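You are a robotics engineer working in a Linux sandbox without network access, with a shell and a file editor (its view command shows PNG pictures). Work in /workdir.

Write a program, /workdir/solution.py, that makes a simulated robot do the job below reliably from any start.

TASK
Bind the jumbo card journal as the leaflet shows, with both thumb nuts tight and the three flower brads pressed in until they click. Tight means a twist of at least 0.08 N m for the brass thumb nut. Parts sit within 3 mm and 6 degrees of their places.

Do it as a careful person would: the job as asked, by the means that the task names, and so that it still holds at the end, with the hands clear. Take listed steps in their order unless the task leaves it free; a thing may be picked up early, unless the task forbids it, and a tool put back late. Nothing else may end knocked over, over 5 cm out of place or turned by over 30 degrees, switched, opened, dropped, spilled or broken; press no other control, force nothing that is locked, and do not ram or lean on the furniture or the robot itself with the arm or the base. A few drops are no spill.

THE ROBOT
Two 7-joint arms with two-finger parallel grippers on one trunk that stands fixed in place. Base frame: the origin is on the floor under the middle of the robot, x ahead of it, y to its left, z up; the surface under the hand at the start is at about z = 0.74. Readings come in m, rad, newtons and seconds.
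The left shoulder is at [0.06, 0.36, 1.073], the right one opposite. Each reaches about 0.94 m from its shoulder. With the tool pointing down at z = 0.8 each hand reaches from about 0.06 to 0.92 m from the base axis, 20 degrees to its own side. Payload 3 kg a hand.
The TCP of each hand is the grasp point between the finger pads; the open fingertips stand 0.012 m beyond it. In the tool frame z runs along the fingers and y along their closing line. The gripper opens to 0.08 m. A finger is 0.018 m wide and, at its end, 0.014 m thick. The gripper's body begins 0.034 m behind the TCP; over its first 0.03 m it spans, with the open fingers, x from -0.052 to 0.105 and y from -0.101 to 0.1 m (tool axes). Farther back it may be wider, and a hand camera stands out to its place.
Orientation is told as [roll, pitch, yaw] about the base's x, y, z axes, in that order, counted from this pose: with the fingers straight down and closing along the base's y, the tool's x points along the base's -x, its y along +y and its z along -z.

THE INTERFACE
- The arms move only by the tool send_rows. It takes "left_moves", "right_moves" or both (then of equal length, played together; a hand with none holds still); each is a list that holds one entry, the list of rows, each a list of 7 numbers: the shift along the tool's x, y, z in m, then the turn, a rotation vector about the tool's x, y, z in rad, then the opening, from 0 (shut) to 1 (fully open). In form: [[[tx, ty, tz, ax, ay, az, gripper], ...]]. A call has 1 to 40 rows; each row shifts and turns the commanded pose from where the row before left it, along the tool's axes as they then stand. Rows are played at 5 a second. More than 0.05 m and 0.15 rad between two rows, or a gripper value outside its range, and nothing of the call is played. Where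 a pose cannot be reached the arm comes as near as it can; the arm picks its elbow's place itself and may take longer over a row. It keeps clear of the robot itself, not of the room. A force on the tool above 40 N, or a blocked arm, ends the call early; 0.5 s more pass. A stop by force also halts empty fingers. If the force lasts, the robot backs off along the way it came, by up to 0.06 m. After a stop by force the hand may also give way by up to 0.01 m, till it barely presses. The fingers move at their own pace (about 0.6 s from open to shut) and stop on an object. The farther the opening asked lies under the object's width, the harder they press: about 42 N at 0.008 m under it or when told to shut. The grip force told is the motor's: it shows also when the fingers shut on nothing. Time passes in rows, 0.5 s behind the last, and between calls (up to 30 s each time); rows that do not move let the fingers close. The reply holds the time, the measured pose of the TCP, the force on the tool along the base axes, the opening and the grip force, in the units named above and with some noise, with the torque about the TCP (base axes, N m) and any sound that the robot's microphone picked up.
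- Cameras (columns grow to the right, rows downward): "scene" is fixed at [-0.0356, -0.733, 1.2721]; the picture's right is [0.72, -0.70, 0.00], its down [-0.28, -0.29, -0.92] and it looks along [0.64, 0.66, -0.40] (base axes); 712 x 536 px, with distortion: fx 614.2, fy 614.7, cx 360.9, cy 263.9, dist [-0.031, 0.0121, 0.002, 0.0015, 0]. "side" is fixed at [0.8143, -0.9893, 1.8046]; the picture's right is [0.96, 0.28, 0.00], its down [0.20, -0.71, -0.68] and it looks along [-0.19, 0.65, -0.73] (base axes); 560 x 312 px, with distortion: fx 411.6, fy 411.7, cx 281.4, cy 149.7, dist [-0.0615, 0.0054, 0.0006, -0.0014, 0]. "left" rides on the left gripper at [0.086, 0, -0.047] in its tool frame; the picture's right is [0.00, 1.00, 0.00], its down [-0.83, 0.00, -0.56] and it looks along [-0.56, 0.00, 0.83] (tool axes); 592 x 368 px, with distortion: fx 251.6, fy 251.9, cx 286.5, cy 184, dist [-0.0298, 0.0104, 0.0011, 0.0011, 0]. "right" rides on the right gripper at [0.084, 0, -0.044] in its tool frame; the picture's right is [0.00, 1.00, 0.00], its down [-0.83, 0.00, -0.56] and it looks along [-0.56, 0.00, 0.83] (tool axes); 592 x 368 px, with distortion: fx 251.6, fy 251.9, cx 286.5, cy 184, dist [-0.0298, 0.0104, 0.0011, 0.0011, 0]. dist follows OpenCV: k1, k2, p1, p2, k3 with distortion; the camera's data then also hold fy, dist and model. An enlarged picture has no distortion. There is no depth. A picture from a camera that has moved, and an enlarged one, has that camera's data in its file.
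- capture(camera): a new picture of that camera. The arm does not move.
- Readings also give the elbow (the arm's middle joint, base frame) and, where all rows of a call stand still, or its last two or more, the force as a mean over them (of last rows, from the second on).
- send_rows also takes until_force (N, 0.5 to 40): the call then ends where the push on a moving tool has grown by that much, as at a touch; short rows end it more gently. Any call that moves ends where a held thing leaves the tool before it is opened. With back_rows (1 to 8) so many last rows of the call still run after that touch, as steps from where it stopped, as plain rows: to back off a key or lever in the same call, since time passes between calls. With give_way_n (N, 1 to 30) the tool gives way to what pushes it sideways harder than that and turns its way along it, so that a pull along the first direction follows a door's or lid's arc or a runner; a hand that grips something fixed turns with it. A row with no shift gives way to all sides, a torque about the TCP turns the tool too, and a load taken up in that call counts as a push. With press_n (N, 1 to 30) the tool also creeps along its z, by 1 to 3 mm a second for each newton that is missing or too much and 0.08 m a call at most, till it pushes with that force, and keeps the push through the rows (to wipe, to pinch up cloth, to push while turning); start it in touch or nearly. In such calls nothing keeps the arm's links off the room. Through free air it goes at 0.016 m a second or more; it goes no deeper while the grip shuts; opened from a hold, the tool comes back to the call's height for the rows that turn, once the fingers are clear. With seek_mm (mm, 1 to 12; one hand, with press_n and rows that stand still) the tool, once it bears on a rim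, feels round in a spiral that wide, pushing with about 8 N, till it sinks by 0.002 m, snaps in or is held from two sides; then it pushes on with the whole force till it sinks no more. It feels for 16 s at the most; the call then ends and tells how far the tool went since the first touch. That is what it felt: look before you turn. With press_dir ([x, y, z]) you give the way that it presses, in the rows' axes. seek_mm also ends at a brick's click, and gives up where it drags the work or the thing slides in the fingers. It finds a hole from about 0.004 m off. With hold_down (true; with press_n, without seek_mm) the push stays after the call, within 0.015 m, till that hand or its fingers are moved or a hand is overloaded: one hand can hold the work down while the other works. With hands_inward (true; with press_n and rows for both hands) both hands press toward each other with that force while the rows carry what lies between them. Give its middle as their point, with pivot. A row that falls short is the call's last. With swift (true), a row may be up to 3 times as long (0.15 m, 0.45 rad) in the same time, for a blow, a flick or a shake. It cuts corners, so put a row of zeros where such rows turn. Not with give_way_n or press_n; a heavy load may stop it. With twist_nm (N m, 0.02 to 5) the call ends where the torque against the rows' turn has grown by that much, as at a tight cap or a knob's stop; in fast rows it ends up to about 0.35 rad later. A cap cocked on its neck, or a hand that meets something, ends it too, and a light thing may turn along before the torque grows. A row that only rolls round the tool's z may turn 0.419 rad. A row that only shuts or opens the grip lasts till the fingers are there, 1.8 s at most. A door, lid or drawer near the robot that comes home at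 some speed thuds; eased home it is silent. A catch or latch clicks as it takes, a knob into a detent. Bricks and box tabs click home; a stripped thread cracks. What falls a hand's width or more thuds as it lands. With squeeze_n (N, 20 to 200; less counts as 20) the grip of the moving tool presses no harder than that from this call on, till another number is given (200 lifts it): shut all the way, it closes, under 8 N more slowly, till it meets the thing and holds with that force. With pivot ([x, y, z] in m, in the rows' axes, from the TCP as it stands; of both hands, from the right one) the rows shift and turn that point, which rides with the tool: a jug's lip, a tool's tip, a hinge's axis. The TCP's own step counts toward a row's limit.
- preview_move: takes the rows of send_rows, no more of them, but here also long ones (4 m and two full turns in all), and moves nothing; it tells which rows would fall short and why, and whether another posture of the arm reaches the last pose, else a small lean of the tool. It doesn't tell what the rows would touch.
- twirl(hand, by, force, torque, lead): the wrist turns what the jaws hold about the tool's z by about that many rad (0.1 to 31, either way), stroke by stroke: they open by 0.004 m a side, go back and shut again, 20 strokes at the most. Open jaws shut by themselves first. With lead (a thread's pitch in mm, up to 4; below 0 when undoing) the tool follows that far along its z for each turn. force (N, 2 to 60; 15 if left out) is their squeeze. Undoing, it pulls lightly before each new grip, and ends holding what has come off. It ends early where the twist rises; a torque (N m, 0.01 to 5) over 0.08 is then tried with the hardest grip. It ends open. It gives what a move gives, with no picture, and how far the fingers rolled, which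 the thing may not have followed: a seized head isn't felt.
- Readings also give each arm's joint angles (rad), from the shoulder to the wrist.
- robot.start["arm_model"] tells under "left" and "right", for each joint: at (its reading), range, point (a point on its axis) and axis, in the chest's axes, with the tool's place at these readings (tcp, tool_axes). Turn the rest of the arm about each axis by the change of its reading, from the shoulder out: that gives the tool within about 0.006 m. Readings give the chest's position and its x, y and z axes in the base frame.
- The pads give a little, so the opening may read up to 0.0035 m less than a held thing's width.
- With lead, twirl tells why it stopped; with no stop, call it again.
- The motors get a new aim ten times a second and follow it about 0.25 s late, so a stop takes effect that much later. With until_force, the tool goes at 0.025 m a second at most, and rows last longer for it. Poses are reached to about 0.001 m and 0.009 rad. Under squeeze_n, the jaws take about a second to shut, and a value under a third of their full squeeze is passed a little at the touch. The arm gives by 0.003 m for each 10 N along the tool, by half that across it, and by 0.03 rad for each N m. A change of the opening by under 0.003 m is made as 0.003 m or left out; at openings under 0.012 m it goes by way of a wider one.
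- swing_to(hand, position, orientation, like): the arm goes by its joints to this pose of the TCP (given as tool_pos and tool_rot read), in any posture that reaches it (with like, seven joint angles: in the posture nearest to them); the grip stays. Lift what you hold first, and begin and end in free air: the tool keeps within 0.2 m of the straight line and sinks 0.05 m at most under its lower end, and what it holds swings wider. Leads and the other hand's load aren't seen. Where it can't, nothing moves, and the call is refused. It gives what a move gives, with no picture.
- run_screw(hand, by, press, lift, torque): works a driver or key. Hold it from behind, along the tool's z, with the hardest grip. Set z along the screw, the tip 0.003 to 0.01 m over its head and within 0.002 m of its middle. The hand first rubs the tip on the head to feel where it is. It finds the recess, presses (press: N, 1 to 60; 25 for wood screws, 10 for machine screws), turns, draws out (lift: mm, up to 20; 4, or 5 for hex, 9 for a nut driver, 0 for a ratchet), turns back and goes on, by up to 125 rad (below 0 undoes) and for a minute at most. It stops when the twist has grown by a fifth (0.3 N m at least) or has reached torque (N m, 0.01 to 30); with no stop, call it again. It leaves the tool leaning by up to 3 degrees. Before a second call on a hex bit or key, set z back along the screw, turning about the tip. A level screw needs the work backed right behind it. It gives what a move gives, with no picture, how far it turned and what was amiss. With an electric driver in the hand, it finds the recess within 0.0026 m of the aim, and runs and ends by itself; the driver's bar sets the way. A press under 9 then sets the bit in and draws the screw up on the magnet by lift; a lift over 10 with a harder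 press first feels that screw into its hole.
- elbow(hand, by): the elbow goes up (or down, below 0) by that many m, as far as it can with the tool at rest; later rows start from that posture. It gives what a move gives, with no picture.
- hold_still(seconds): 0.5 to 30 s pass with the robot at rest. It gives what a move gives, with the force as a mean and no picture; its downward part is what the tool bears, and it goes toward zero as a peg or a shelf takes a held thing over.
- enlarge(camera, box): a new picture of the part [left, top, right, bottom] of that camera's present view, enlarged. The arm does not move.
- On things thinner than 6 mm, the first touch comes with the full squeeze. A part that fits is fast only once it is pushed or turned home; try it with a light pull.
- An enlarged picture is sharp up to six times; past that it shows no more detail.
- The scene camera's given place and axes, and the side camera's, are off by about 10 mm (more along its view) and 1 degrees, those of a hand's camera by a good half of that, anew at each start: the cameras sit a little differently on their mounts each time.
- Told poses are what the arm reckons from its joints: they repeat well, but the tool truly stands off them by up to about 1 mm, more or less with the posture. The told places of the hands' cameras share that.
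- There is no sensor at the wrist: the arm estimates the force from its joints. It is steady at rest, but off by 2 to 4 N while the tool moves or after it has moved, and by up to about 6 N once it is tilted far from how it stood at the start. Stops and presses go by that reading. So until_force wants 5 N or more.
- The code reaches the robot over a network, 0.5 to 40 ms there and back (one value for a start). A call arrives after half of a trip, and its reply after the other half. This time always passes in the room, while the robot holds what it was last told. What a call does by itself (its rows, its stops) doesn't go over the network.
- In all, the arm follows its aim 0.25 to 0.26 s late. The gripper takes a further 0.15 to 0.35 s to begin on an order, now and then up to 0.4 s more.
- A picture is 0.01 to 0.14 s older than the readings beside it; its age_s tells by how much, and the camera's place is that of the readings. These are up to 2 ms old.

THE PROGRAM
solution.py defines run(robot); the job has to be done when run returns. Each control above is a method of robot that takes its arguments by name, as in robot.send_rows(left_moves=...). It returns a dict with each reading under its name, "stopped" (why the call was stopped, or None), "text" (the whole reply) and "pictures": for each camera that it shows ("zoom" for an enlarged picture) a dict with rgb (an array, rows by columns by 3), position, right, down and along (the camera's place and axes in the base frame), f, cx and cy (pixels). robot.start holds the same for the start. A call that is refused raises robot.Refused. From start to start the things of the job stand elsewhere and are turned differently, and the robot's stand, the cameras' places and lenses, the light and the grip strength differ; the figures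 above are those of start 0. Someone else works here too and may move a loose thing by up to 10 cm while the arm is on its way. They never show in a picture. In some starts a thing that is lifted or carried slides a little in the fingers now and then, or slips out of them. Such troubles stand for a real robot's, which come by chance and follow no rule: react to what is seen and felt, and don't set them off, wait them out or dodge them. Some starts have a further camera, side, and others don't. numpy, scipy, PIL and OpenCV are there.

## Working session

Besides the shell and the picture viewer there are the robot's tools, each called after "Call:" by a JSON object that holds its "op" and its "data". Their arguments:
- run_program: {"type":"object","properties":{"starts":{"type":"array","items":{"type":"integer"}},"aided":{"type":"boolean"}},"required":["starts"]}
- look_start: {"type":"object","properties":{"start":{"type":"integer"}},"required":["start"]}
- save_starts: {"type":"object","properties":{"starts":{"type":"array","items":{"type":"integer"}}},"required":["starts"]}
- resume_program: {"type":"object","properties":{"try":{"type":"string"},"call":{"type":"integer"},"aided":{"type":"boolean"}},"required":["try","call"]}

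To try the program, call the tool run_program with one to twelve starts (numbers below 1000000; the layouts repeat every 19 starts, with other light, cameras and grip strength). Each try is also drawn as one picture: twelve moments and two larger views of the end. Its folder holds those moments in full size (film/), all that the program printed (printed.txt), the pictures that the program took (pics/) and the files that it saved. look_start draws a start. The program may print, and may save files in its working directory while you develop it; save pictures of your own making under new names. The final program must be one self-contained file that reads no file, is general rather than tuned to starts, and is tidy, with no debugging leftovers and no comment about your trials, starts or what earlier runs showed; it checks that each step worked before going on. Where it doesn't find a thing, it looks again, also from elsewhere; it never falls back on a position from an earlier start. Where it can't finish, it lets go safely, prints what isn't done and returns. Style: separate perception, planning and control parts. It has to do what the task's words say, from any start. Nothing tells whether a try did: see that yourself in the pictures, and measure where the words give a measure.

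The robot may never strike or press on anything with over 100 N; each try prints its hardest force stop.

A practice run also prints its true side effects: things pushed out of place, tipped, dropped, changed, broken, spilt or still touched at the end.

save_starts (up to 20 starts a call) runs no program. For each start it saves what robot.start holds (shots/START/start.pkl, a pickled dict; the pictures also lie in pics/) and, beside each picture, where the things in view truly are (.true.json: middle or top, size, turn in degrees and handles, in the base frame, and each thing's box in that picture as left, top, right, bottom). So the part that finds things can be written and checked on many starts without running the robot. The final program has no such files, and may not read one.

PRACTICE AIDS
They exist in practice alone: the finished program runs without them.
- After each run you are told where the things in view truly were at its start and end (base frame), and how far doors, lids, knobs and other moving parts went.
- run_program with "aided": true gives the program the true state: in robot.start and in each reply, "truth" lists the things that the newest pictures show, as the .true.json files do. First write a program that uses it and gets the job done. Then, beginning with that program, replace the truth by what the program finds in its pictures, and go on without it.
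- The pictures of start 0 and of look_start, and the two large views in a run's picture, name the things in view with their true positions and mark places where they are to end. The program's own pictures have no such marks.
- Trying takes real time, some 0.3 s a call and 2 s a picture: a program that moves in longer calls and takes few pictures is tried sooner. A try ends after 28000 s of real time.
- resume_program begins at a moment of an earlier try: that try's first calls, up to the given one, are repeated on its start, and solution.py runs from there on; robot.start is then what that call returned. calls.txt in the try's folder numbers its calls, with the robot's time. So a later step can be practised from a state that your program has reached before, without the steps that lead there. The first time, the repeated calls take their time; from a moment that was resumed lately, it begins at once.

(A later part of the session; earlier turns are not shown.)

```bash
cd /workdir; cat src/46_handling.py src/50_job.py
```

```text
# ----------------------------------------------------------------------------
# Control: handling a part
# ----------------------------------------------------------------------------

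APPROACH = 0.03
HOVER = 4 * MM
SQUEEZE = 35.0
TOUCH_FORCE = 11.0


class Handling:
    """One transfer of a part, from taking hold to letting go. The part's pose follows the hand that holds it."""

    def __init__(self, arms, scene, transfer):
        self.arms, self.scene, self.hand = arms, scene, arms.take(transfer.grasp.side)
        self.part, self.grasp, self.place = transfer.part, transfer.grasp, transfer.place
        self.shape, self.held = transfer.part.shape, transfer.grasp.held

    @property
    def holding(self):
        return self.hand.opening == 0 and -4.5 * MM < self.hand.gap - self.grasp.width < 2 * MM

    def check_hold(self):
        self.part.pose = self.hand.pose @ self.held
        if not self.holding:
            raise Mishap("it slipped out of the fingers")

    def carry_to(self, tool):
        try:
            self.arms.travel(self.hand, tool, self.held(self.shape.points))
        finally:
            self.check_hold()

    def pick(self):
        hand, part = self.hand, self.part
        hand.opening = self.grasp.opening
        self.arms.travel(hand, self.grasp.tool.raised(APPROACH))
        view = hand.look(part.pose.t, 0.06 if isinstance(self.shape, Card) else 0.016)
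        fit = fit_below(view, part, self.scene.solids_near(part.pose.t, part))
        if fit.support < FAIR_SUPPORT:
            raise Mishap("it no longer lies where it was seen")
        tool = self.grasp.tool.shifted(fit.pose.t - part.pose.t)
        hand.move(tool.raised(APPROACH / 2), tool, speed=0.025, until_force=TOUCH_FORCE)
        if np.linalg.norm(hand.pose.t - tool.t) > 2.5 * MM:
            raise Mishap("the fingers met something beside it")
        hand.shut(SQUEEZE)
        if not self.holding:
            raise Mishap("the fingers did not close on it")
        self.scene.loose.remove(part)
        hand.move(tool.raised(APPROACH), speed=0.06)
        self.check_hold()

    def look_at_hold(self):
        """Update how the part sits in the fingers; tells how far that is from what was believed."""
        if isinstance(self.shape, Card):
            views = [self.hand.look_in_hand(point, 0.035) for point in self.held(np.vstack([POSTS, np.zeros(3)]))]
        else:
            views = [self.hand.look_in_hand(self.held.t, 0.018)]
        fit = fit_in_hand(views, self.shape, self.held)
        if fit.support < FAIR_SUPPORT:
            raise Mishap("it sits unclearly in the fingers")
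        before, self.held = self.held, fit.pose
        return displacement(before, self.held, self.shape.points)

    def tool_for(self, step, seat):
        """The tool pose that puts the part on its measured seat as it is held now."""
        goal = self.scene.goal(step)
        _, tool = plan_place(self.hand.side, self.shape, self.held, self.grasp.width, goal, self.scene.solids(), self.place)
        if tool is None:
            raise Mishap("it cannot be fitted as it is held")
        self.place = tool
        return seat @ goal.inv() @ tool

    def line_up(self, step, seat, height):
        """Hold the part at that height over its seat, until a look shows that it has stayed put in the fingers."""
        self.carry_to(self.place.at_height(OVER_POSTS_Z))
        self.look_at_hold()
        tool = self.tool_for(step, seat)
        for _ in range(4):
            if np.linalg.norm(rotation_between(self.hand.pose, tool)) > 0.3:
                self.carry_to(tool.at_height(OVER_POSTS_Z))
            self.hand.move(tool.raised(height + HOVER), tool.raised(height), speed=0.04)
            self.check_hold()
            self.look_at_hold()
            before, tool = tool, self.tool_for(step, seat)
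            if separation(before, tool) < 3 * MM:
                return tool
        raise Mishap("it keeps sliding in the fingers")

    def lower(self, path):
        """Follow a path downwards with care; tells whether the hand got to its end."""
        self.hand.follow(path, until_force=TOUCH_FORCE)
        self.check_hold()
        return self.hand.pose.t[2] - path[-1].t[2] < 1.5 * MM

    def thread(self, tool, descent):
        """Circle down past the place where the part can catch, more widely if it does; tells whether it got past."""
        path = straight_down(tool, descent.entry + HOVER, descent.catch, 2.5 * MM)
        if not self.lower(path + wiggle(tool, descent.catch, descent.clear, (0.6 * MM, 0.6 * MM), 3)):
            caught = self.hand.pose.t[2] - tool.t[2]
            below = max(caught - 4 * MM, descent.clear)
            path = wiggle(tool, caught + MM, below, (0.8 * MM, 2 * MM), 5) + straight_down(tool, below, descent.clear, MM)
            if not self.lower(path):
                return False
        return self.look_at_hold() < 2.5 * MM

    def insert(self, step, seat):
        descent = plan_descent(step)
        for _ in range(3):
            tool = self.line_up(step, seat, descent.entry + HOVER)
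            if self.thread(tool, descent) and self.lower(straight_down(tool, descent.clear + MM, descent.release, 4 * MM)):
                self.let_go()
                self.part.pose = seat
                return
            self.hand.move(tool.raised(descent.entry + 2 * HOVER), speed=0.03)
        raise Mishap("it does not go into its place")

    def set_down(self):
        """Put the part on a free spot, as nearly upright as the hold allows."""
        solids = self.scene.solids()
        tool = plan_set_down(self.hand.side, self.shape, self.held, self.grasp.width, free_spots(self.shape, solids), solids)
        tool = tool or self.grasp.tool
        self.carry_to(tool.raised(APPROACH))
        self.lower(straight_down(tool, APPROACH, 4 * MM, 5 * MM) + straight_down(tool, 4 * MM, 0, 2 * MM))
        self.let_go()

    def let_go(self):
        self.hand.open_to(self.grasp.width + RELEASE_PLAY)
        self.rise()

    def rise(self):
        self.hand.move(self.hand.aim.at_height(max(self.hand.pose.t[2], OVER_POSTS_Z)), speed=0.1)

    def abandon(self):
        """Leave the part lying safely and take the hand out of the way."""
        if self.holding:
            self.rise()
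            with suppress(Mishap):
                self.set_down()
        if self.hand.opening == 0:
            self.hand.open_to(self.grasp.opening)
        self.rise()
        if self.part not in self.scene.loose:
            self.part.pose = self.scene.fallen(self.part)


# ----------------------------------------------------------------------------
# Control: fastening
# ----------------------------------------------------------------------------

NUT_GRIP = 7.5 * MM
NUT_OPENING = 0.029
NUT_STROKE = 4.4
NUT_TORQUE = 0.15
HARDEST_PRESS = 31.0


class NutTurning:
    """Winds a nut that rests on its post down the thread, and twists it tight."""

    def __init__(self, arms, nut, seat):
        hand = arms.nearest(nut.pose.t)
        if stretch(hand.side, tool_pose(nut.pose.t)) > LONGEST_STRETCH - 5 * MM:
            hand = arms.take(min(arms.hands, key=lambda side: stretch(side, tool_pose(nut.pose.t))))
        self.arms, self.hand, self.nut = arms, hand, nut
        self.end = Pose(t=nut.pose.t).at_height(seat.t[2] + NUT_DROP - THREAD_LENGTH)

    def grip(self, roll):
        side, middle = self.hand.side, self.nut.pose.t
        yaw = bearing(side, middle) - side * np.pi / 4 + roll
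        return leaned_into_reach(side, tool_pose(middle + NUT_GRIP * UP, yaw=yaw), middle)

    def way_left(self):
        """How far the nut is seen to be from the end of the thread."""
        self.hand.settle()
        fit = fit_on_seat([self.hand.look(self.nut.pose.t, 0.02)], NUT, self.nut.pose, ())
        if fit.support > FAIR_SUPPORT:
            self.nut.pose = self.end.at_height(fit.pose.t[2])
        elif fit.support < 0.3:
            raise Mishap("it is no longer on its post")
        return self.nut.pose.t[2] - self.end.t[2]

    def wind_down(self):
        for _ in range(4):
            strokes = min(round(self.way_left() / THREAD_PITCH * 2 * np.pi / NUT_STROKE), 5)
            if strokes < 1:
                break
            self.hand.move(self.grip(NUT_STROKE / 2).raised(-0.2 * MM * strokes), until_force=TOUCH_FORCE)
            for _ in range(strokes):
                self.hand.wind(NUT_STROKE, 2 * NUT.radius)

    def twist(self, angle, **options):
        self.hand.move(self.grip(np.sign(angle)))
        reply = self.hand.twirl(by=angle, lead=float(np.sign(angle)) * THREAD_PITCH / MM, **options)
        self.hand.opening = NUT_OPENING
        return reply["stopped"] or ""

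    def tighten(self):
        """Tells whether the nut took the torque at the end of the thread; one that binds before is backed off."""
        self.hand.opening = NUT_OPENING
        self.arms.travel(self.hand, self.grip(NUT_STROKE / 2).raised(APPROACH))
        for _ in range(3):
            self.wind_down()
            if "torque asked" in self.twist(3 * np.pi, torque=NUT_TORQUE):
                if self.way_left() < 1.5 * MM:
                    return True
                self.twist(-3 * np.pi)
                self.hand.open_to(NUT_OPENING)
        return False


def press_brad(arms, brad):
    """Press a brad that stands in its hole with the shut fingertips, harder and harder, until it clicks."""
    hand, top = arms.nearest(brad.pose.t), brad.pose.t + (BRAD.half_height + FINGERTIP) * UP
    tool = leaned_into_reach(hand.side, tool_pose(top, yaw=tool_angles(hand.pose)[2]), brad.pose.t)
    hand.opening = 0.0
    arms.travel(hand, tool.raised(0.01))
    idle, clicks = hand.push, arms.clicks
    for depth in np.arange(6, 32, 2.5) * MM:
        hand.move(tool.raised(-depth), speed=0.015, until_force=HARDEST_PRESS)
        if arms.clicks > clicks or hand.push - idle > HARDEST_PRESS - 3:
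            break
    hand.move(tool.at_height(OVER_POSTS_Z), speed=0.06)


def straighten_cover(arms, seen, seat):
    """Take the cover by its block and ease it from where it is seen to the middle of the play that its holes leave."""
    hand = arms.nearest(seat.t)
    start, end = (leaned_into_reach(hand.side, tool_pose(pose(COVER.handle.pose.t), yaw=pose.yaw).at_height(seat.t[2] + 0.0145), seat.t)
                  for pose in (seen, seat))
    hand.opening = 2 * COVER.handle.half[1] + 0.012
    arms.travel(hand, start.raised(APPROACH))
    if not hand.move(start, speed=0.025, until_force=TOUCH_FORCE)["stopped"]:
        hand.shut(SQUEEZE)
        hand.move(end, speed=0.01, until_force=TOUCH_FORCE)
        hand.open_to(2 * COVER.handle.half[1] + 0.012)
    hand.move(end.at_height(OVER_POSTS_Z), speed=0.06)


# ----------------------------------------------------------------------------
# The job
# ----------------------------------------------------------------------------

ATTEMPTS = 14


class Job:
    """Works through the leaflet's steps, going on only when a step is seen or felt to be done."""

    def __init__(self, robot):
        self.scene = Scene()
        self.arms = Arms(robot, self.scene)
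        self.lookout = Lookout(self.arms, self.scene)
        self.to_do = list(STEPS)

    def carry_out(self, step, transfer):
        """Carry out one transfer; after a mishap the part is left lying and the hand is clear of it."""
        handling = Handling(self.arms, self.scene, transfer)
        try:
            if transfer.final:
                seat = self.lookout.measure_seat(handling.hand, step, transfer.place)
                handling.pick()
                handling.insert(step, seat)
            else:
                handling.pick()
                handling.look_at_hold()
                handling.set_down()
        except Mishap:
            handling.abandon()
            raise

    def fasten(self, step, part, clicks):
        """Tighten a nut, or press a brad unless it has clicked since that count of clicks."""
        if part.shape is NUT and not NutTurning(self.arms, part, self.scene.seat(step)).tighten():
            raise Unfinished("a nut does not come tight")
        if part.shape is BRAD and self.arms.clicks == clicks:
            press_brad(self.arms, part)
            if self.arms.clicks == clicks:
                raise Mishap("it does not click")

    def put_aside(self, part, is_in_the_way):
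        """Move a part to a free spot for as long as it is in the way."""
        history = []
        while part and len(history) < 4 and is_in_the_way(part):
            transfer = self.scene.removal(part, history)
            if transfer is None:
                return
            history.append(transfer)
            with suppress(Mishap):
                self.carry_out(None, transfer)
            part = self.lookout.find_again(part)

    def plan(self, step, history, part):
        """The next transfer for a step; if there is none, the table is searched and a hindering neighbour is moved."""
        scene = self.scene
        transfer = scene.choose(step, history, part) or scene.choose(step, history, self.lookout.find_another(step.kind))
        neighbour = None if transfer else scene.hindrance(step)
        if neighbour:
            place = neighbour.pose.t
            self.put_aside(neighbour, lambda moved: np.linalg.norm(moved.pose.t - place) < 0.02)
            transfer = scene.choose(step, history, None)
        return transfer

    def clear_behind_jig(self):
        for part in list(self.scene.loose):
            with suppress(Mishap):
                self.put_aside(part, self.scene.will_be_shut_in)

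    def do_step(self, step):
        scene, clicks = self.scene, self.arms.clicks
        history, trouble = [], "it does not get to its place"
        part = next((part for part in scene.loose if part.kind == step.kind and step.kind in CARD_HUES), None)
        for _ in range(ATTEMPTS):
            try:
                part = part and self.lookout.follow(part, step)
                if part and scene.is_seated(step, part.pose):
                    self.fasten(step, part, clicks)
                    scene.count_as_fitted(step, part)
                    return
                transfer = self.plan(step, history, part)
                if transfer is None:
                    raise Unfinished(f"{step.kind}: it is not found where a hand can take it")
                part = transfer.part
                history.append(transfer)
                self.carry_out(step, transfer)
            except Mishap as mishap:
                trouble = str(mishap)
        raise Unfinished(f"{step.kind}: {trouble}")

    def square_up(self):
        """Straighten the front cover if fastening has pushed it aside."""
        cover = next(part for part in self.scene.fitted if part.shape is COVER)
        for _ in range(2):
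            with suppress(Mishap):
                fit = self.lookout.fit_card(cover)
                seen = flat_pose(fit.pose.t, fit.pose.yaw).at_height(cover.pose.t[2])
                if fit.support < FAIR_SUPPORT or not 1.5 * MM < displacement(seen, cover.pose, BRAD_HOLES) < 8 * MM:
                    return
                straighten_cover(self.arms, seen, cover.pose)

    def bind(self):
        self.arms.calibrate()
        self.lookout.search(lambda: not self.scene.missing())
        self.clear_behind_jig()
        while self.to_do:
            self.do_step(self.to_do[0])
            self.to_do.pop(0)
        self.square_up()

    def withdraw(self):
        for hand in self.arms.hands.values():
            with suppress(Mishap):
                self.arms.park(hand)


def run(robot):
    job = Job(robot)
    try:
        job.bind()
        print("The journal is bound: both nuts are tight and the three brads have clicked.")
    except (Unfinished, Mishap) as trouble:
        print(f"Stopped ({trouble}). Not done: {', '.join(step.kind for step in job.to_do)}.")
    job.withdraw()
```

```bash
cd /workdir; cat src/20_views.py src/34_steps.py src/42_arms.py
```

```text
# ----------------------------------------------------------------------------
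# Perception: pictures and model fitting
# ----------------------------------------------------------------------------

def nominal_mount():
    sin, cos = np.sin(CAMERA_TILT), np.cos(CAMERA_TILT)
    return Pose(np.array([[0, 1, 0], [-cos, 0, -sin], [-sin, 0, cos]]).T, CAMERA_PLACE)


class View:
    """An undistorted picture from a hand camera, with the poses of the tool and of the camera."""

    def __init__(self, picture, tool, mount, gap):
        self.rgb = np.ascontiguousarray(picture["rgb"][..., :3])
        self.smooth = cv2.GaussianBlur(self.rgb.astype(np.float32), (0, 0), 0.9)
        self.f = float(picture["f"])
        self.centre = np.array([picture["cx"], picture["cy"]], float)
        self.tool, self.camera = tool, tool @ mount
        self.fingers = [solid.moved(tool) for solid in finger_solids(gap)]

    @property
    def eye(self):
        return self.camera.t

    def project(self, points):
        q = (np.asarray(points, float) - self.eye) @ self.camera.R
        return self.centre + self.f * q[..., :2] / np.maximum(q[..., 2:], 1e-3)

    def rays(self, pixels):
        x = (np.asarray(pixels, float) - self.centre) / self.f
        return unit(np.concatenate([x, np.ones_like(x[..., :1])], -1) @ self.camera.R.T)

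    def on_plane(self, pixels, z):
        rays = self.rays(pixels)
        return self.eye + rays * (z - self.eye[2]) / np.minimum(rays[..., 2:], -1e-3)

    def scale_at(self, point):
        """Pixels per metre at that point."""
        return self.f / max((point - self.eye) @ self.camera.axis, 1e-3)

    def in_frame(self, pixels, margin=2):
        size = np.array(self.rgb.shape[1::-1])
        return np.all((pixels >= margin) & (pixels <= size - 1 - margin), axis=-1)

    def shows(self, points, margin=2):
        """Whether each point is in the picture and not behind a finger."""
        return self.in_frame(self.project(points), margin) & in_sight(self.fingers, self.eye, points, 0.3 * MM)

    def sample(self, pixels, method=cv2.INTER_LINEAR):
        pixels = np.asarray(pixels, np.float32)
        table = pixels if pixels.ndim == 3 else pixels.reshape(1, -1, 2)
        colours = cv2.remap(self.smooth, table, None, method, borderMode=cv2.BORDER_REPLICATE)
        return colours.reshape(pixels.shape[:-1] + (3,))

    def colours(self, points):
        return self.sample(self.project(points))

    def project_outline(self, outline):
        """Pixels of an outline's points and the normals of its edges in the picture."""
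        pixels = self.project(outline[:, :3])
        along = unit(self.project(outline[:, :3] + 1e-4 * outline[:, 3:6]) - pixels)
        return pixels, np.column_stack([along[:, 1], -along[:, 0]])


def find_edges(view, pixels, normals, reach):
    """Offset along each normal of the best colour edge within reach (pixels), and its contrast."""
    step = 0.5 if reach < 8 else 1.0
    steps = np.arange(-np.ceil(reach) - 2, np.ceil(reach) + 2.01, step)
    profile = np.sqrt(np.maximum(view.sample(pixels[:, None] + steps[:, None] * normals[:, None], cv2.INTER_CUBIC), 0) + 30)
    span = int(round(1 / step))
    slope = np.linalg.norm(profile[:, 2 * span:] - profile[:, :-2 * span], axis=-1)
    steps = steps[span + 1:-span - 1]
    before, here, after = slope[:, :-2], slope[:, 1:-1], slope[:, 2:]
    merit = np.where((here >= before) & (here >= after), np.sqrt(here) * (1 - 0.45 * (steps / (reach + 1)) ** 2), 0)
    rows, best = np.arange(len(pixels)), merit.argmax(1)
    b, h, a = before[rows, best], here[rows, best], after[rows, best]
    offset = steps[best] + step * np.clip(0.5 * (b - a) / np.minimum(b - 2 * h + a, -1e-6), -1, 1)
    return offset, np.where(merit[rows, best] > 0, h, 0)


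def visible_outline(view, shape, pose, blockers=()):
    """The part of a shape's outline, in the base frame, that the view should show."""
    outline = placed_outline(pose, shape.outline(pose.inv()(view.eye)))
    return outline[view.shows(outline[:, :3], 4) & in_sight(blockers, view.eye, outline[:, :3], -0.7 * MM)]


Fit = namedtuple("Fit", "pose support count")
GOOD_SUPPORT = 0.7


def refine(views, shape, pose, reach, spread, blockers=(), slack=0.25 * MM):
    """Move a shape until its outline lies on the edges in the views.

    reach is how far from the outline edges are sought at first. spread tells how far the pose is expected to shift
    along and to turn about the base axes, slack how far each view may be off by itself.
    The result's support is the share of the outline that ends on an edge.
    """
    stiffness = np.diag(1 / np.r_[spread, np.full(2 * len(views), slack + 1e-6)] ** 2)
    moved = np.zeros(len(stiffness))
    hits = count = 0
    for reach in np.r_[reach, np.geomspace(reach, 0.25 * MM, 6), 0.25 * MM]:
        normal_matrix, gradient = stiffness.copy(), -stiffness @ moved
        hits = count = 0
        for index, view in enumerate(views):
            outline = visible_outline(view, shape, pose, blockers)
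            if len(outline) == 0:
                continue
            unknowns = np.r_[0:6, 6 + 2 * index, 7 + 2 * index]
            pixels, normals = view.project_outline(outline)
            scale = view.scale_at(outline[:, :3].mean(0))
            reach_px = max(2.5, reach * scale)
            offset, contrast = find_edges(view, pixels + scale * moved[unknowns[6:]], normals, reach_px)
            q = (outline[:, :3] - view.eye) @ view.camera.R
            slope = np.column_stack([normals, -(normals * q[:, :2]).sum(1) / q[:, 2]]) * (view.f / q[:, 2:])
            slope = slope @ view.camera.R.T
            jacobian = np.hstack([slope, np.cross(outline[:, :3] - pose.t, slope), scale * normals])
            clear = np.clip((contrast - 0.15) / 0.35, 0, 1)
            weight = 0.3 * clear / (1 + (offset / (0.35 * reach_px)) ** 2) ** 2
            normal_matrix[np.ix_(unknowns, unknowns)] += jacobian.T @ (jacobian * weight[:, None])
            gradient[unknowns] += jacobian.T @ (weight * offset)
            hits += (clear * (np.abs(offset) < max(1.2, 0.25 * MM * scale))).sum()
            count += len(offset)
        step = np.linalg.solve(normal_matrix, gradient)
        moved += step
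        pose = Pose(turn(step[3:6]) @ pose.R, pose.t + step[:3])
    return Fit(pose, hits / max(count, 1), count)


def pad_corners(side):
    return PAD_OUTLINE * [1, side, 1] + [0, side * FULL_GAP / 2, 0]


class OpenPads:
    """The edges of the open finger pads that the hand's own camera sees."""

    @staticmethod
    def outline(_eye):
        edges = ((1, 16), (3, 10), (5, 2), (8, 3), (9, 3), (10, 6), (11, 3), (13, 9), (14, 10), (15, 10))
        return np.vstack([line_edge(corners[i], corners[(i + 1) % len(corners)], count, 0.15)
                          for corners in (pad_corners(-1), pad_corners(1)) for i, count in edges])


class PadView(View):
    """A picture of one open finger, taken as if the camera sat exactly on its mount."""

    def __init__(self, picture, side):
        super().__init__(picture, Pose(), nominal_mount(), FULL_GAP)
        self.side, self.fingers = side, []

    def pad_ray(self):
        """The ray to the middle of the dark pad, and how well its silhouette matched."""
        corners = pad_corners(self.side)
        middle = self.project(corners.mean(0))
        darkness = cv2.resize(-np.sqrt(self.smooth.max(-1)), None, fx=0.25, fy=0.25, interpolation=cv2.INTER_AREA)
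        darkness = cv2.copyMakeBorder(darkness, 45, 45, 45, 45, cv2.BORDER_REPLICATE)
        found = []
        for size in (0.82, 0.9, 1.0, 1.1, 1.22):
            shape = np.zeros((91, 91), np.float32)
            cv2.fillPoly(shape, [np.int32(16 * (45 + size * (self.project(corners) - middle) / 4))], 1, shift=4)
            _, match, _, place = cv2.minMaxLoc(cv2.matchTemplate(darkness, shape, cv2.TM_CCOEFF_NORMED))
            found.append((match, place))
        match, place = max(found)
        return self.rays(4 * np.array(place) + 1.5), match


def calibrate_mount(views):
    """The camera's true pose in the tool frame, from pictures of the hand's own open fingers."""
    lhs, rhs = np.zeros((3, 3)), np.zeros(3)
    for side in (-1, 1):
        ray, _ = max((view.pad_ray() for view in views if view.side == side), key=lambda found: found[1])
        across = np.eye(3) - np.outer(ray, ray)
        lhs += across
        rhs += across @ (CAMERA_PLACE - pad_corners(side).mean(0))

    fit = refine(views, OpenPads(), Pose(t=np.linalg.solve(lhs, rhs)), 1.6 * MM, [0.01] * 3 + [0.008] * 3, slack=0)
    return fit._replace(pose=fit.pose.inv() @ nominal_mount())


# ----------------------------------------------------------------------------
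# Planning: the leaflet's steps and what is known of the table
# ----------------------------------------------------------------------------

DEEPEST_BEAD_CARRY = 30 * MM
NUT_DROP = 4 * MM
BRAD_STANDOFF = 2 * MM

# A step's seat, where its part rests until it is fastened, and its landmarks are given in the frame of the back cover.
Step = namedtuple("Step", "kind seat landmark points")


def leaflet_steps():
    tips, level, steps = POSTS + POST_HEIGHT * UP, 0.0, []
    for bead, card in LAYERS:
        steps += [Step(bead, post + (level + BEAD.foot) * UP, POST, tip[None]) for post, tip in zip(POSTS, tips)]
        level += BEAD_HEIGHT + SHAPES[card].foot
        steps.append(Step(card, level * UP, POST, tips))
    steps += [Step("nut", tip + (NUT.foot - NUT_DROP) * UP, POST, tip[None]) for tip in tips]
    holes = BRAD_HOLES + level * UP
    return steps + [Step("brad", hole + (BRAD.half_height + BRAD_STANDOFF) * UP, HOLE, hole[None]) for hole in holes]


STEPS = leaflet_steps()
KIT = Counter(step.kind for step in STEPS)

# Heights over a part's seat: where its foot meets the post or hole, between which it may catch, where it is let go.
Descent = namedtuple("Descent", "entry catch clear release")


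def plan_descent(step):
    shape = SHAPES[step.kind]
    entry = step.points[0, 2] + shape.foot - step.seat[2]
    if shape in (NUT, BRAD):
        return Descent(entry, entry, entry - 3 * MM, entry - 3 * MM if shape is BRAD else 0.0)
    release = max(entry - shape.foot - DEEPEST_BEAD_CARRY, 0.0) if shape is BEAD else 0.0
    return Descent(entry, entry - SHOULDER_DEPTH + MM, max(entry - SHOULDER_DEPTH - 3 * MM, 0.0), release)


def aligned_seat(step, jig, measured):
    """The step's seat in the base frame, given where its landmarks were measured."""
    expected = jig(step.points)
    seat = (jig @ Pose(t=step.seat)).shifted(measured.mean(0) - expected.mean(0))
    if len(measured) == 1:
        return seat
    yaws = [np.arctan2(*(points[0] - points[1])[1::-1]) for points in (measured, expected)]
    return seat.turned(wrap(yaws[0] - yaws[1]) * UP, measured.mean(0))


def wiggle(tool, top, bottom, radii, turns):
    """Poses that circle down over the tool pose and end in line with it again."""
    shares = np.linspace(0, 1, 5 * turns)
    angles, radius = 2 * np.pi * turns * shares, np.interp(shares, (0, 1), radii)
    shifts = np.column_stack([radius * np.cos(angles), radius * np.sin(angles), top + (bottom - top) * shares])
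    return [tool.shifted(shift) for shift in shifts] + [tool.raised(bottom)]


def straight_down(tool, top, bottom, step):
    return [tool.raised(rise) for rise in np.linspace(top, bottom, int(np.ceil((top - bottom) / step)) + 1)[1:]]


class Scene:
    """Where the board and the parts are known to be."""

    def __init__(self):
        self.board = self.jig = None
        self.fixtures, self.loose, self.fitted = [], [], []

    def set_board(self, board):
        self.board, self.jig = board, board.raised(BACK_COVER.foot)
        self.fixtures = [solid.moved(board) for solid in FIXTURES] + [solid.moved(self.jig) for solid in BACK_COVER.solids]

    def seat(self, step):
        return self.jig @ Pose(t=step.seat)

    def goal(self, step):
        """The pose in which the step's part is let go."""
        return self.seat(step).raised(plan_descent(step).release)

    def is_seated(self, step, pose):
        """Whether a part in this pose is down on the step's post or in its hole."""
        shape, offset = SHAPES[step.kind], self.seat(step).inv() @ right_way_up(Part(step.kind, pose))
        points = POSTS if isinstance(shape, Card) else np.zeros((1, 3))
        return (displacement(offset, Pose(), points) < 6 * MM and offset.t[2] < 2.5 * MM
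                and angle_between(offset.axis, UP) < (20 if shape is BRAD else 6) * DEG)

    def count_as_fitted(self, step, part):
        self.loose = [other for other in self.loose if other is not part]
        self.fitted.append(Part(step.kind, self.seat(step)))

    def solids(self, *but):
        return self.fixtures + [solid for part in self.loose + self.fitted if part not in but for solid in part.solids]

    def solids_near(self, point, *but):
        return [solid for solid in self.solids(*but) if solid.distance(point) < 0.08]

    def missing(self):
        return KIT - Counter(part.kind for part in self.loose + self.fitted)

    def knows_part_at(self, point):
        return any(np.linalg.norm(part.pose.t - point) < 0.011
                   for part in self.loose + self.fitted if isinstance(part.shape, Round))

    def knows_card_at(self, pose):
        return any(displacement(part.pose, pose, POSTS) < 5 * MM
                   for part in self.loose + self.fitted if isinstance(part.shape, Card))

    def on_a_card(self, point):
        sheets = [part.solids[0] for part in self.loose + self.fitted if isinstance(part.shape, Card)]
        return not in_sight(sheets + [BACK_COVER.sheet.moved(self.jig)], OVERHEAD, point - 0.1 * UP)

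    def fallen(self, part):
        """The part's pose after a straight fall onto what is known to be under it."""
        drops = np.arange(0, 0.4, 2 * MM)
        points = part.pose(part.shape.points) - drops[:, None, None] * UP
        return part.pose.raised(-drops[np.argmax(clearance(self.solids(part), points, 2 * MM) < MM)])

    def choose(self, step, history, first_choice):
        """The best transfer for a step; a part that was handled already goes before the others."""
        goal = self.goal(step)
        parts = sorted((part for part in self.loose if part.kind == step.kind),
                       key=lambda part: (part is not first_choice, np.linalg.norm(part.pose.t - goal.t)))
        best = None
        for part in parts:
            bound = best.cost - 0.5 if best else np.inf
            best = plan_transfer(part, goal, self.solids(part), self.board.R[:, 0], history, bound) or best
            if best and part is first_choice:
                break
        return best

    def removal(self, part, history=()):
        """The best transfer of a part to a free spot."""
        return plan_transfer(part, None, self.solids(part), self.board.R[:, 0], history)

    def will_be_shut_in(self, part):
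        """Whether a small part lies behind the jig where it is hard to take once the journal stands in front of it."""
        ahead, aside, _ = self.jig.inv()(part.pose.t)
        if isinstance(part.shape, Card) or ahead < 0.03 or abs(aside) > 0.22:
            return False
        journal = [solid for step in STEPS for solid in Part(step.kind, self.seat(step)).solids]
        return not plan_transfer(part, None, self.solids(part) + journal, self.board.R[:, 0], bound=2 * REGRASP_COST)

    def hindrance(self, step):
        """A loose part without which a part for the step could be taken."""
        for part, other in product(self.loose, repeat=2):
            if part.kind == step.kind and other is not part and other.solids[0].distance(part.pose.t) < 0.04 \
                    and plan_transfer(part, self.goal(step), self.solids(part, other), self.board.R[:, 0]):
                return other
        return None


# ----------------------------------------------------------------------------
# Control: both arms in the scene
# ----------------------------------------------------------------------------

class Arms:
    """Takes one hand at a time across the table while the other waits at its side."""

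    def __init__(self, robot, scene):
        readings = dict(robot.start)
        self.hands = {1: Hand(robot, "left", readings), -1: Hand(robot, "right", readings)}
        self.scene = scene

    @property
    def clicks(self):
        return sum(hand.clicks for hand in self.hands.values())

    def nearest(self, point):
        return min(self.hands.values(), key=lambda hand: np.linalg.norm(hand.pose.t - point))

    def travel(self, hand, end, load=None):
        for _ in range(2):
            if hand.move(*plan_route(hand.side, hand.aim, end, self.scene.solids(), hand.gap, load))["stopped"]:
                raise Mishap("the hand was stopped on its way")
            hand.settle()
            if separation(hand.pose, end) < 5 * MM:
                return
        raise Mishap("the hand did not arrive")

    def park(self, hand):
        rest = tool_pose((0.45, hand.side * 0.5, 1.0), yaw=hand.side * 0.3)
        if separation(hand.pose, rest) > 0.02:
            self.travel(hand, rest)

    def take(self, side):
        """The hand on that side, once the other is out of its way."""
        self.park(self.hands[-side])
        return self.hands[side]

    def calibrate(self):
        """Find how each hand's camera sits, from its fingers in front of different backgrounds."""
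        for hand in self.hands.values():
            if hand.gap < FULL_GAP - MM:
                hand.open_to(FULL_GAP)
            views = hand.pad_views()
            for x, y in ((0.45, 0.5), (0.4, 0.3), (0.6, 0.4)):
                self.travel(hand, tool_pose((x, hand.side * y, 1.0), yaw=hand.side * 0.3))
                views = views[-2:] + hand.pad_views()
                fit = calibrate_mount(views)
                if fit.support > GOOD_SUPPORT:
                    hand.mount = fit.pose
                    break
            else:
                raise Unfinished(f"the {hand.name} camera does not show its fingers")
```

```bash
cd /workdir; cat src/15_kit.py src/40_hand.py src/00_head.py
```

```text
# ----------------------------------------------------------------------------
# Models of the hand and of the kit (sizes in millimetres)
# ----------------------------------------------------------------------------

def finger_solids(gap):
    segments = (((-9, 0, -6), (9, 14.5, 12)), ((-10, 8, -14), (10, 21, -6)), ((-10.5, 11, -36), (10.5, 27, -14)))
    return [box(*(np.array(segment) + (0, gap / MM / 2, 0)) * (1, side, 1)) for segment in segments for side in (-1, 1)]


@lru_cache(maxsize=None)
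def finger_points(gap):
    """Points on the fingers, close together round the tips."""
    rim = np.vstack([np.linspace(a, b, int(np.linalg.norm((b - a)[::2]) / (2.5 * MM)) + 1, endpoint=False)
                     for a, b in zip(PAD_OUTLINE[1:14], PAD_OUTLINE[2:15])]) * (1, 0, 1)
    tips = [(rim + (0, gap / 2 + depth * MM, 0)) * (1, side, 1) for depth in (0, 5, 10, 14.5) for side in (-1, 1)]
    return np.vstack(tips + [solid.surface(8 * MM) for solid in finger_solids(gap)[2:]])


PALM_POINTS = np.vstack([box(low, high).surface(spacing * MM) for low, high, spacing in (
    ((-20, -100, -34), (20, 100, -34), 8), ((-31, -102, -110), (31, 102, -50), 30), ((-52, -16, -80), (-30, 16, -46), 12),
    ((40, -30, -49), (96, 30, -49), 10), ((100, -30, -90), (112, 30, -70), 15), ((-50, -50, -250), (50, 50, -130), 50))])


class Round:
    """A turned part. Its z points up once it is fitted; its origin is the middle of the first drum, the one to grip."""

    def __init__(self, drums, rings, brass):
        self.solids = [drum(*sizes) for sizes in drums]
        self.rings = np.vstack([circle_edge((0, 0, z * MM), radius * MM, int(12 + 3 * radius)) for radius, z in rings])
        self.reversible = len(drums) == 1
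        self.handle = self.solids[0]
        self.radius, _, self.half_height = self.handle.half
        self.foot = -min(low for _, low, _ in drums) * MM
        self.points = np.vstack([solid.surface(4 * MM) for solid in self.solids])
        self.skin = self.handle.surface(2.6 * MM)
        self.brass = np.full(len(self.skin), brass)

    def jaw_lines(self, pose, along):
        """Lines (direction, middle, width) along which the jaws can close; along is a level direction to include."""
        level = unit(np.cross(UP if abs(pose.axis[2]) < np.cos(4 * DEG) else along, pose.axis))
        return [(turn(pose.axis * spin) @ level, pose.t, 2 * self.radius) for spin in np.arange(0, 360, 15) * DEG]

    def silhouette(self, eye):
        return [flank_edge(solid, eye, int(1.6 * solid.half[2] / MM)) for solid in self.solids]

    def outline(self, eye):
        outline = np.vstack([self.rings] + self.silhouette(eye))
        return outline[in_sight(self.solids, eye, outline[:, :3])]


class Brad(Round):
    """A brass head with a rounded upper edge and a flower on top, on a pin."""

    def __init__(self):
        super().__init__([(7.95, -3, 3), (1.46, -9, -3)], [(7.95, -3), (6.77, 4.2)], True)
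        self.brass = (self.skin[:, 2] < self.half_height) | (np.hypot(*self.skin.T[:2]) > 7 * MM)

    def silhouette(self, eye):
        edge = circle_edge((0, 0, self.half_height), 6.75 * MM, 36)
        outward, sight = unit(edge[:, :3] * (1, 1, 0)), eye - edge[:, :3]
        slope = np.arctan(-(outward * sight).sum(1) / sight[:, 2])
        edge[:, :3] += 1.2 * MM * (np.cos(slope)[:, None] * outward + np.sin(slope)[:, None] * UP)
        return super().silhouette(eye) + [edge[slope > 0]]


class Card:
    """A page or a cover. Its origin is the middle of its upper face, its y points to the spine."""

    reversible = False

    def __init__(self, length, width, thickness, block, panel, holes, posts=()):
        x, y = length / 2, width / 2
        self.foot = thickness * MM
        self.sheet = box((-x, -y, -thickness), (x, y, 0))
        self.handle = box((block[0], block[2], 0), (block[1], block[3], 8.4))
        self.posts = [drum(2.45, 0, POST_HEIGHT / MM - 1.8, *post[:2] / MM) for post in posts]
        self.solids = [self.sheet, self.handle] + self.posts
        self.marks = np.vstack([rectangle_edge(-x, x, -y, y, 0, 16), rectangle_edge(*panel, 0, 14),
                                rectangle_edge(*block, 8.4, 7)]
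                               + [circle_edge(centre, radius * MM, 16) for centre, radius in holes])
        self.points = np.vstack([self.sheet.surface(10 * MM), self.handle.surface(10 * MM)])

    def jaw_lines(self, pose, _along):
        """Lines across the block; jaws that close off its middle slide the card along."""
        offsets = MM * np.array([(0, 0), (0, -10), (0, 10), (-16, 0), (16, 0)])
        return [(sign * pose.R[:, k], pose(self.handle.pose.t) + pose.R[:, [k, 1 - k]] @ offset, 2 * self.handle.half[k])
                for k, sign, offset in product((0, 1), (-1, 1), offsets)]

    def outline(self, eye):
        outline = np.vstack([self.marks] + [flank_edge(post, eye, 12) for post in self.posts])
        return outline[in_sight(self.solids[1:], eye, outline[:, :3])]


class Post:
    """The threaded end of a binding post. Its origin is the middle of its tip."""

    solids = [drum(2.49, -11, -1.8), drum(2.38, -35, -12)]

    def outline(self, eye):
        outline = np.vstack([circle_edge((0, 0, 0), 1.5 * MM, 14), circle_edge((0, 0, -1.8 * MM), 2.49 * MM, 20)]
                            + [flank_edge(solid, eye, 12) for solid in self.solids])
        return outline[(outline[:, 2] != -1.8 * MM) | (outline[:, :2] @ eye[:2] < 0)]


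class Hole:
    """The rim of a hole for a brad."""

    @staticmethod
    def outline(_eye):
        return circle_edge((0, 0, 0), 2.1 * MM, 28)


POST_HEIGHT = 63.4 * MM
BEAD_HEIGHT = 9 * MM
THREAD_LENGTH = 8 * MM
SHOULDER_DEPTH = 12 * MM
THREAD_PITCH = 0.8 * MM
POSTS = MM * np.array([(36, 42.5, 0), (-36, 42.5, 0)])
BRAD_HOLES = MM * np.array([(-41, 13.9, 0), (-41, -11.1, 0), (-41, -36.1, 0)])

BEAD = Round([(7.47, -4.47, 4.47)], [(7.47, 4.47), (7.47, -4.47), (3.05, 4.47), (3.05, -4.47)], False)
NUT = Round([(10.2, -3.7, 3.7), (6.43, -6.85, -3.7), (9.0, 3.7, 5.3)],
            [(10.2, 3.7), (10.2, -3.7), (9.0, 5.3), (6.43, -6.85), (2.8, -6.85)], True)
BRAD, POST, HOLE = Brad(), Post(), Hole()
PAGE = Card(124, 104, 1.5, (-15, 15, -20, 10), (-48.15, 44.25, -39.7, 28.05), [(post, 3.35) for post in POSTS])
COVER = Card(130, 108, 2.4, (-15, 15, -28, 12), (-26.6, 56, -46.2, 25),
             [(post, 3.1) for post in POSTS] + [(hole, 2.1) for hole in BRAD_HOLES])
BACK_COVER = Card(130, 108, 2.4, (-15, 15, -20, 10), (-26.6, 56, -46.2, 25), [], POSTS)

# The work board has its origin in the middle of its upper face, under the jig.
BOARD_Z = TABLE_Z + 0.01
BOARD = box((-150, -370, -10), (150, 370, 0))
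TABLE = box((-405, -600, -60), (390, 600, -10))
HOLDER = box((-127, -358, 0), (-103, -237, 10))
COVER_REST = box((7, -204, 0), (137, -96, 8))
LEAFLET = box((0, -211, -5), (150, 211, 330)).moved(Pose(turn((0, 31 * DEG, 0)), (0.173, 0, -0.006)))
BRACKETS = [box(np.multiply(low, (sx, sy, 1)), (73.5 * sx, 62.5 * sy, 5))
            for low in ((41.5, 54.5, 0), (65.5, 30.5, 0)) for sx in (-1, 1) for sy in (-1, 1)]
FIXTURES = [TABLE, BOARD, HOLDER, COVER_REST, LEAFLET] + BRACKETS

SHAPES = {"brown bead": BEAD, "white bead": BEAD, "nut": NUT, "brad": BRAD, "front cover": COVER,
          "green page": PAGE, "pink page": PAGE, "yellow page": PAGE, "blue page": PAGE}
LAYERS = (("brown bead", "green page"), ("white bead", "pink page"), ("brown bead", "yellow page"),
          ("white bead", "blue page"), ("brown bead", "front cover"))
# Hues as log(red / green) and log(blue / green), against the grey of the table.
CARD_HUES = {"green page": (-0.22, -0.45), "pink page": (0.36, 0.11), "yellow page": (0.17, -0.78),
             "blue page": (-0.22, 0.29), "front cover": (-0.6, 0.06)}


@dataclass(eq=False)
class Part:
    kind: str
    pose: Pose

    @property
    def shape(self):
        return SHAPES[self.kind]

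    @property
    def solids(self):
        return [solid.moved(self.pose) for solid in self.shape.solids]


# ----------------------------------------------------------------------------
# Control: one arm with its gripper and camera
# ----------------------------------------------------------------------------

ROW_TIME = 0.2
FASTEST_ROLL = 0.41


class Mishap(Exception):
    """An attempt went wrong; another one may work."""


class Unfinished(Exception):
    """The job cannot go on."""


class Hand:
    """Moves one arm from its measured pose to wanted poses and takes pictures with its camera."""

    def __init__(self, robot, name, readings):
        self.robot, self.name, self.readings = robot, name, readings
        self.side = 1 if name == "left" else -1
        self.mount = nominal_mount()
        self.opening = self.gap
        self.aim, self.aim_checks = self.pose, 1
        self.clicks = 0
        self.lens = robot.capture(camera=name)["pictures"][name]

    def reading(self, key):
        return self.readings[f"{self.name}_{key}"]

    @property
    def pose(self):
        return tool_pose(self.reading("tool_pos"), *self.reading("tool_rot"))

    @property
    def gap(self):
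        return float(self.reading("finger_gap"))

    @property
    def push(self):
        """The upward force on the tool."""
        return float(self.reading("contact_force")[2])

    def call(self, control, **arguments):
        try:
            reply = control(**arguments)
        except self.robot.Refused as refusal:
            self.forget_aim()
            raise Mishap(f"the robot refused: {refusal}") from refusal
        self.readings.update(reply)
        self.clicks += any(sound in str(reply.get("heard")) for sound in ("snap", "click"))
        return reply

    def row(self, step=np.zeros(6), opening=None):
        opening = self.opening if opening is None else opening
        return [float(value) for value in step] + [float(np.clip(opening / FULL_GAP, 0, 1))]

    def send(self, rows, **options):
        for first in range(0, len(rows), 40):
            reply = self.call(self.robot.send_rows, **{f"{self.name}_moves": [rows[first:first + 40]]}, **options)
            if reply["stopped"]:
                break
        return reply

    def settle(self):
        for _ in range(4):
            before = self.pose
            self.send([self.row()])
            if np.linalg.norm(self.pose(CAMERA_PLACE) - before(CAMERA_PLACE)) < 0.4 * MM:
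                break

    def open_to(self, gap):
        self.opening = gap
        self.send([self.row()] * 2)

    def shut(self, squeeze):
        self.opening = 0.0
        self.send([self.row()] * 3, squeeze_n=squeeze)

    def move(self, *poses, speed=0.22, spin=0.65, **options):
        return self.follow(path_through(self.side, (self.aim,) + poses, speed * ROW_TIME, spin * ROW_TIME), **options)

    def follow(self, path, **options):
        """Play a row for each pose of the path, and keep track of the pose that the arm is left aiming at."""
        steps = [(a, (b.t - a.t) @ a.R, rotation_between(a, b)) for a, b in zip([self.aim] + path, path)]
        reply = self.send([self.row(np.r_[shift, rotvec]) for _, shift, rotvec in steps], **options)
        self.aim, pose = path[-1], self.pose
        if reply["stopped"]:
            passed = [a @ Pose(turn(share * rotvec), share * shift) for a, shift, rotvec in steps for share in np.linspace(0, 1, 21)]
            self.aim, self.aim_checks = min(passed, key=lambda aim: separation(aim, pose)), 1
        elif not options:
            self.aim_checks = min(self.aim_checks + 1, 8) if separation(self.aim, pose) < 3 * MM else 1
            share = 1 / self.aim_checks
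            self.aim = self.aim @ Pose(turn(share * rotation_between(self.aim, pose)), share * self.aim.inv()(pose.t))
        return reply

    def forget_aim(self):
        self.aim, self.aim_checks = self.pose, 1

    def wind(self, angle, width):
        """Take light hold of a round thing, roll it clockwise with a slight push, let go and roll back."""
        count = int(np.ceil(angle / FASTEST_ROLL))
        roll, push = np.array([0, 0, 0, 0, 0, angle / count]), np.array([0, 0, 1.2 * MM, 0, 0, 0])
        forth = [self.row(step, width - 3 * MM) for step in [np.zeros(6), push] + [roll] * count]
        back = [self.row(step) for step in [np.zeros(6), -push] + [-roll] * count]
        if self.send(forth + back, squeeze_n=200)["stopped"]:
            self.forget_aim()

    def twirl(self, **options):
        reply = self.call(self.robot.twirl, hand=self.name, **options)
        self.opening = self.gap
        self.forget_aim()
        return reply

    def picture(self, box):
        return self.call(self.robot.enlarge, camera=self.name, box=[round(edge) for edge in box])["pictures"]["zoom"]

    def box_round(self, point, radius):
        """The part of the camera's picture that shows a ball given in the tool frame."""
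        x, y, depth = self.mount.inv()(point)
        depth = max(depth, 0.02)
        size = np.array(self.lens["rgb"].shape[1::-1], float)
        ray = np.array([x, y]) / depth
        r2 = min(ray @ ray, 2.0)
        k1, k2 = self.lens.get("dist", (0, 0))[:2]
        middle = [self.lens["cx"], self.lens["cy"]] + self.lens["f"] * ray * (1 + k1 * r2 + k2 * r2 * r2)
        half = size * np.clip(self.lens["f"] * radius / depth * np.hypot(1, ray[1]) / size[1], 1 / 12, 0.5)
        middle = np.clip(middle, half, size - half)
        return np.r_[middle - half, middle + half]

    def view(self, box):
        return View(self.picture(box), self.pose, self.mount, self.gap)

    def look(self, point, radius):
        return self.view(self.box_round(self.pose.inv()(point), radius))

    def look_all_over(self):
        """Enlarged views that together cover the camera's picture down to the fingers."""
        size = np.array(self.lens["rgb"].shape[1::-1])
        return [self.view(np.r_[corner * size, (corner + 0.38) * size]) for corner in grid_points((0, 0.31, 0.62), (0, 0.337))]

    def look_in_hand(self, point, radius):
        """A view of a point given in the tool frame, with the tool frame as its world."""
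        return View(self.picture(self.box_round(point, radius)), Pose(), self.mount, self.gap)

    def pad_views(self):
        return [PadView(self.picture(self.box_round(pad_corners(side).mean(0), 0.019)), side) for side in (-1, 1)]


"""Bind the jumbo card journal: stack beads and pages on the posts, fit the cover, the nuts and the brads."""

from collections import Counter, namedtuple
from contextlib import suppress
from dataclasses import dataclass
from functools import cached_property, lru_cache
from itertools import product

import cv2
import numpy as np
from scipy.spatial.transform import Rotation

# ----------------------------------------------------------------------------
# Dimensions of the robot and of the kit (metres, radians)
# ----------------------------------------------------------------------------

MM = 1e-3
DEG = np.pi / 180
UP = np.array([0.0, 0.0, 1.0])
TABLE_Z = 0.74

TOOL_DOWN = np.diag([-1.0, 1.0, -1.0])
SHOULDER = np.array([0.06, 0.36, 1.073])
FULL_GAP = 0.08
FINGERTIP = 0.012
CAMERA_PLACE = np.array([85.8, 0.0, -47.5]) * MM
CAMERA_TILT = 0.5977
# Outline of a finger pad as the hand camera sees it: tool x, depth behind the gripping face, tool z.
PAD_OUTLINE = MM * np.array([
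    (9.27, 7.8, -6.32), (9.16, 9.32, -6.04), (9.01, 9.39, 8.05), (7.5, 8.25, 10.7), (7.03, 0, 10.88),
    (5.0, 0, 11.7), (2.42, 0, 11.82), (-0.5, 1.3, 11.93), (-2.2, 0, 11.84), (-5.42, 0, 11.57),
    (-7.92, 0, 9.79), (-8.7, 0, 5.5), (-8.3, 1.39, 3.0), (-8.55, 0, 0.8), (-8.43, 0, -5.66), (-8.38, 8.23, -5.92)])
```

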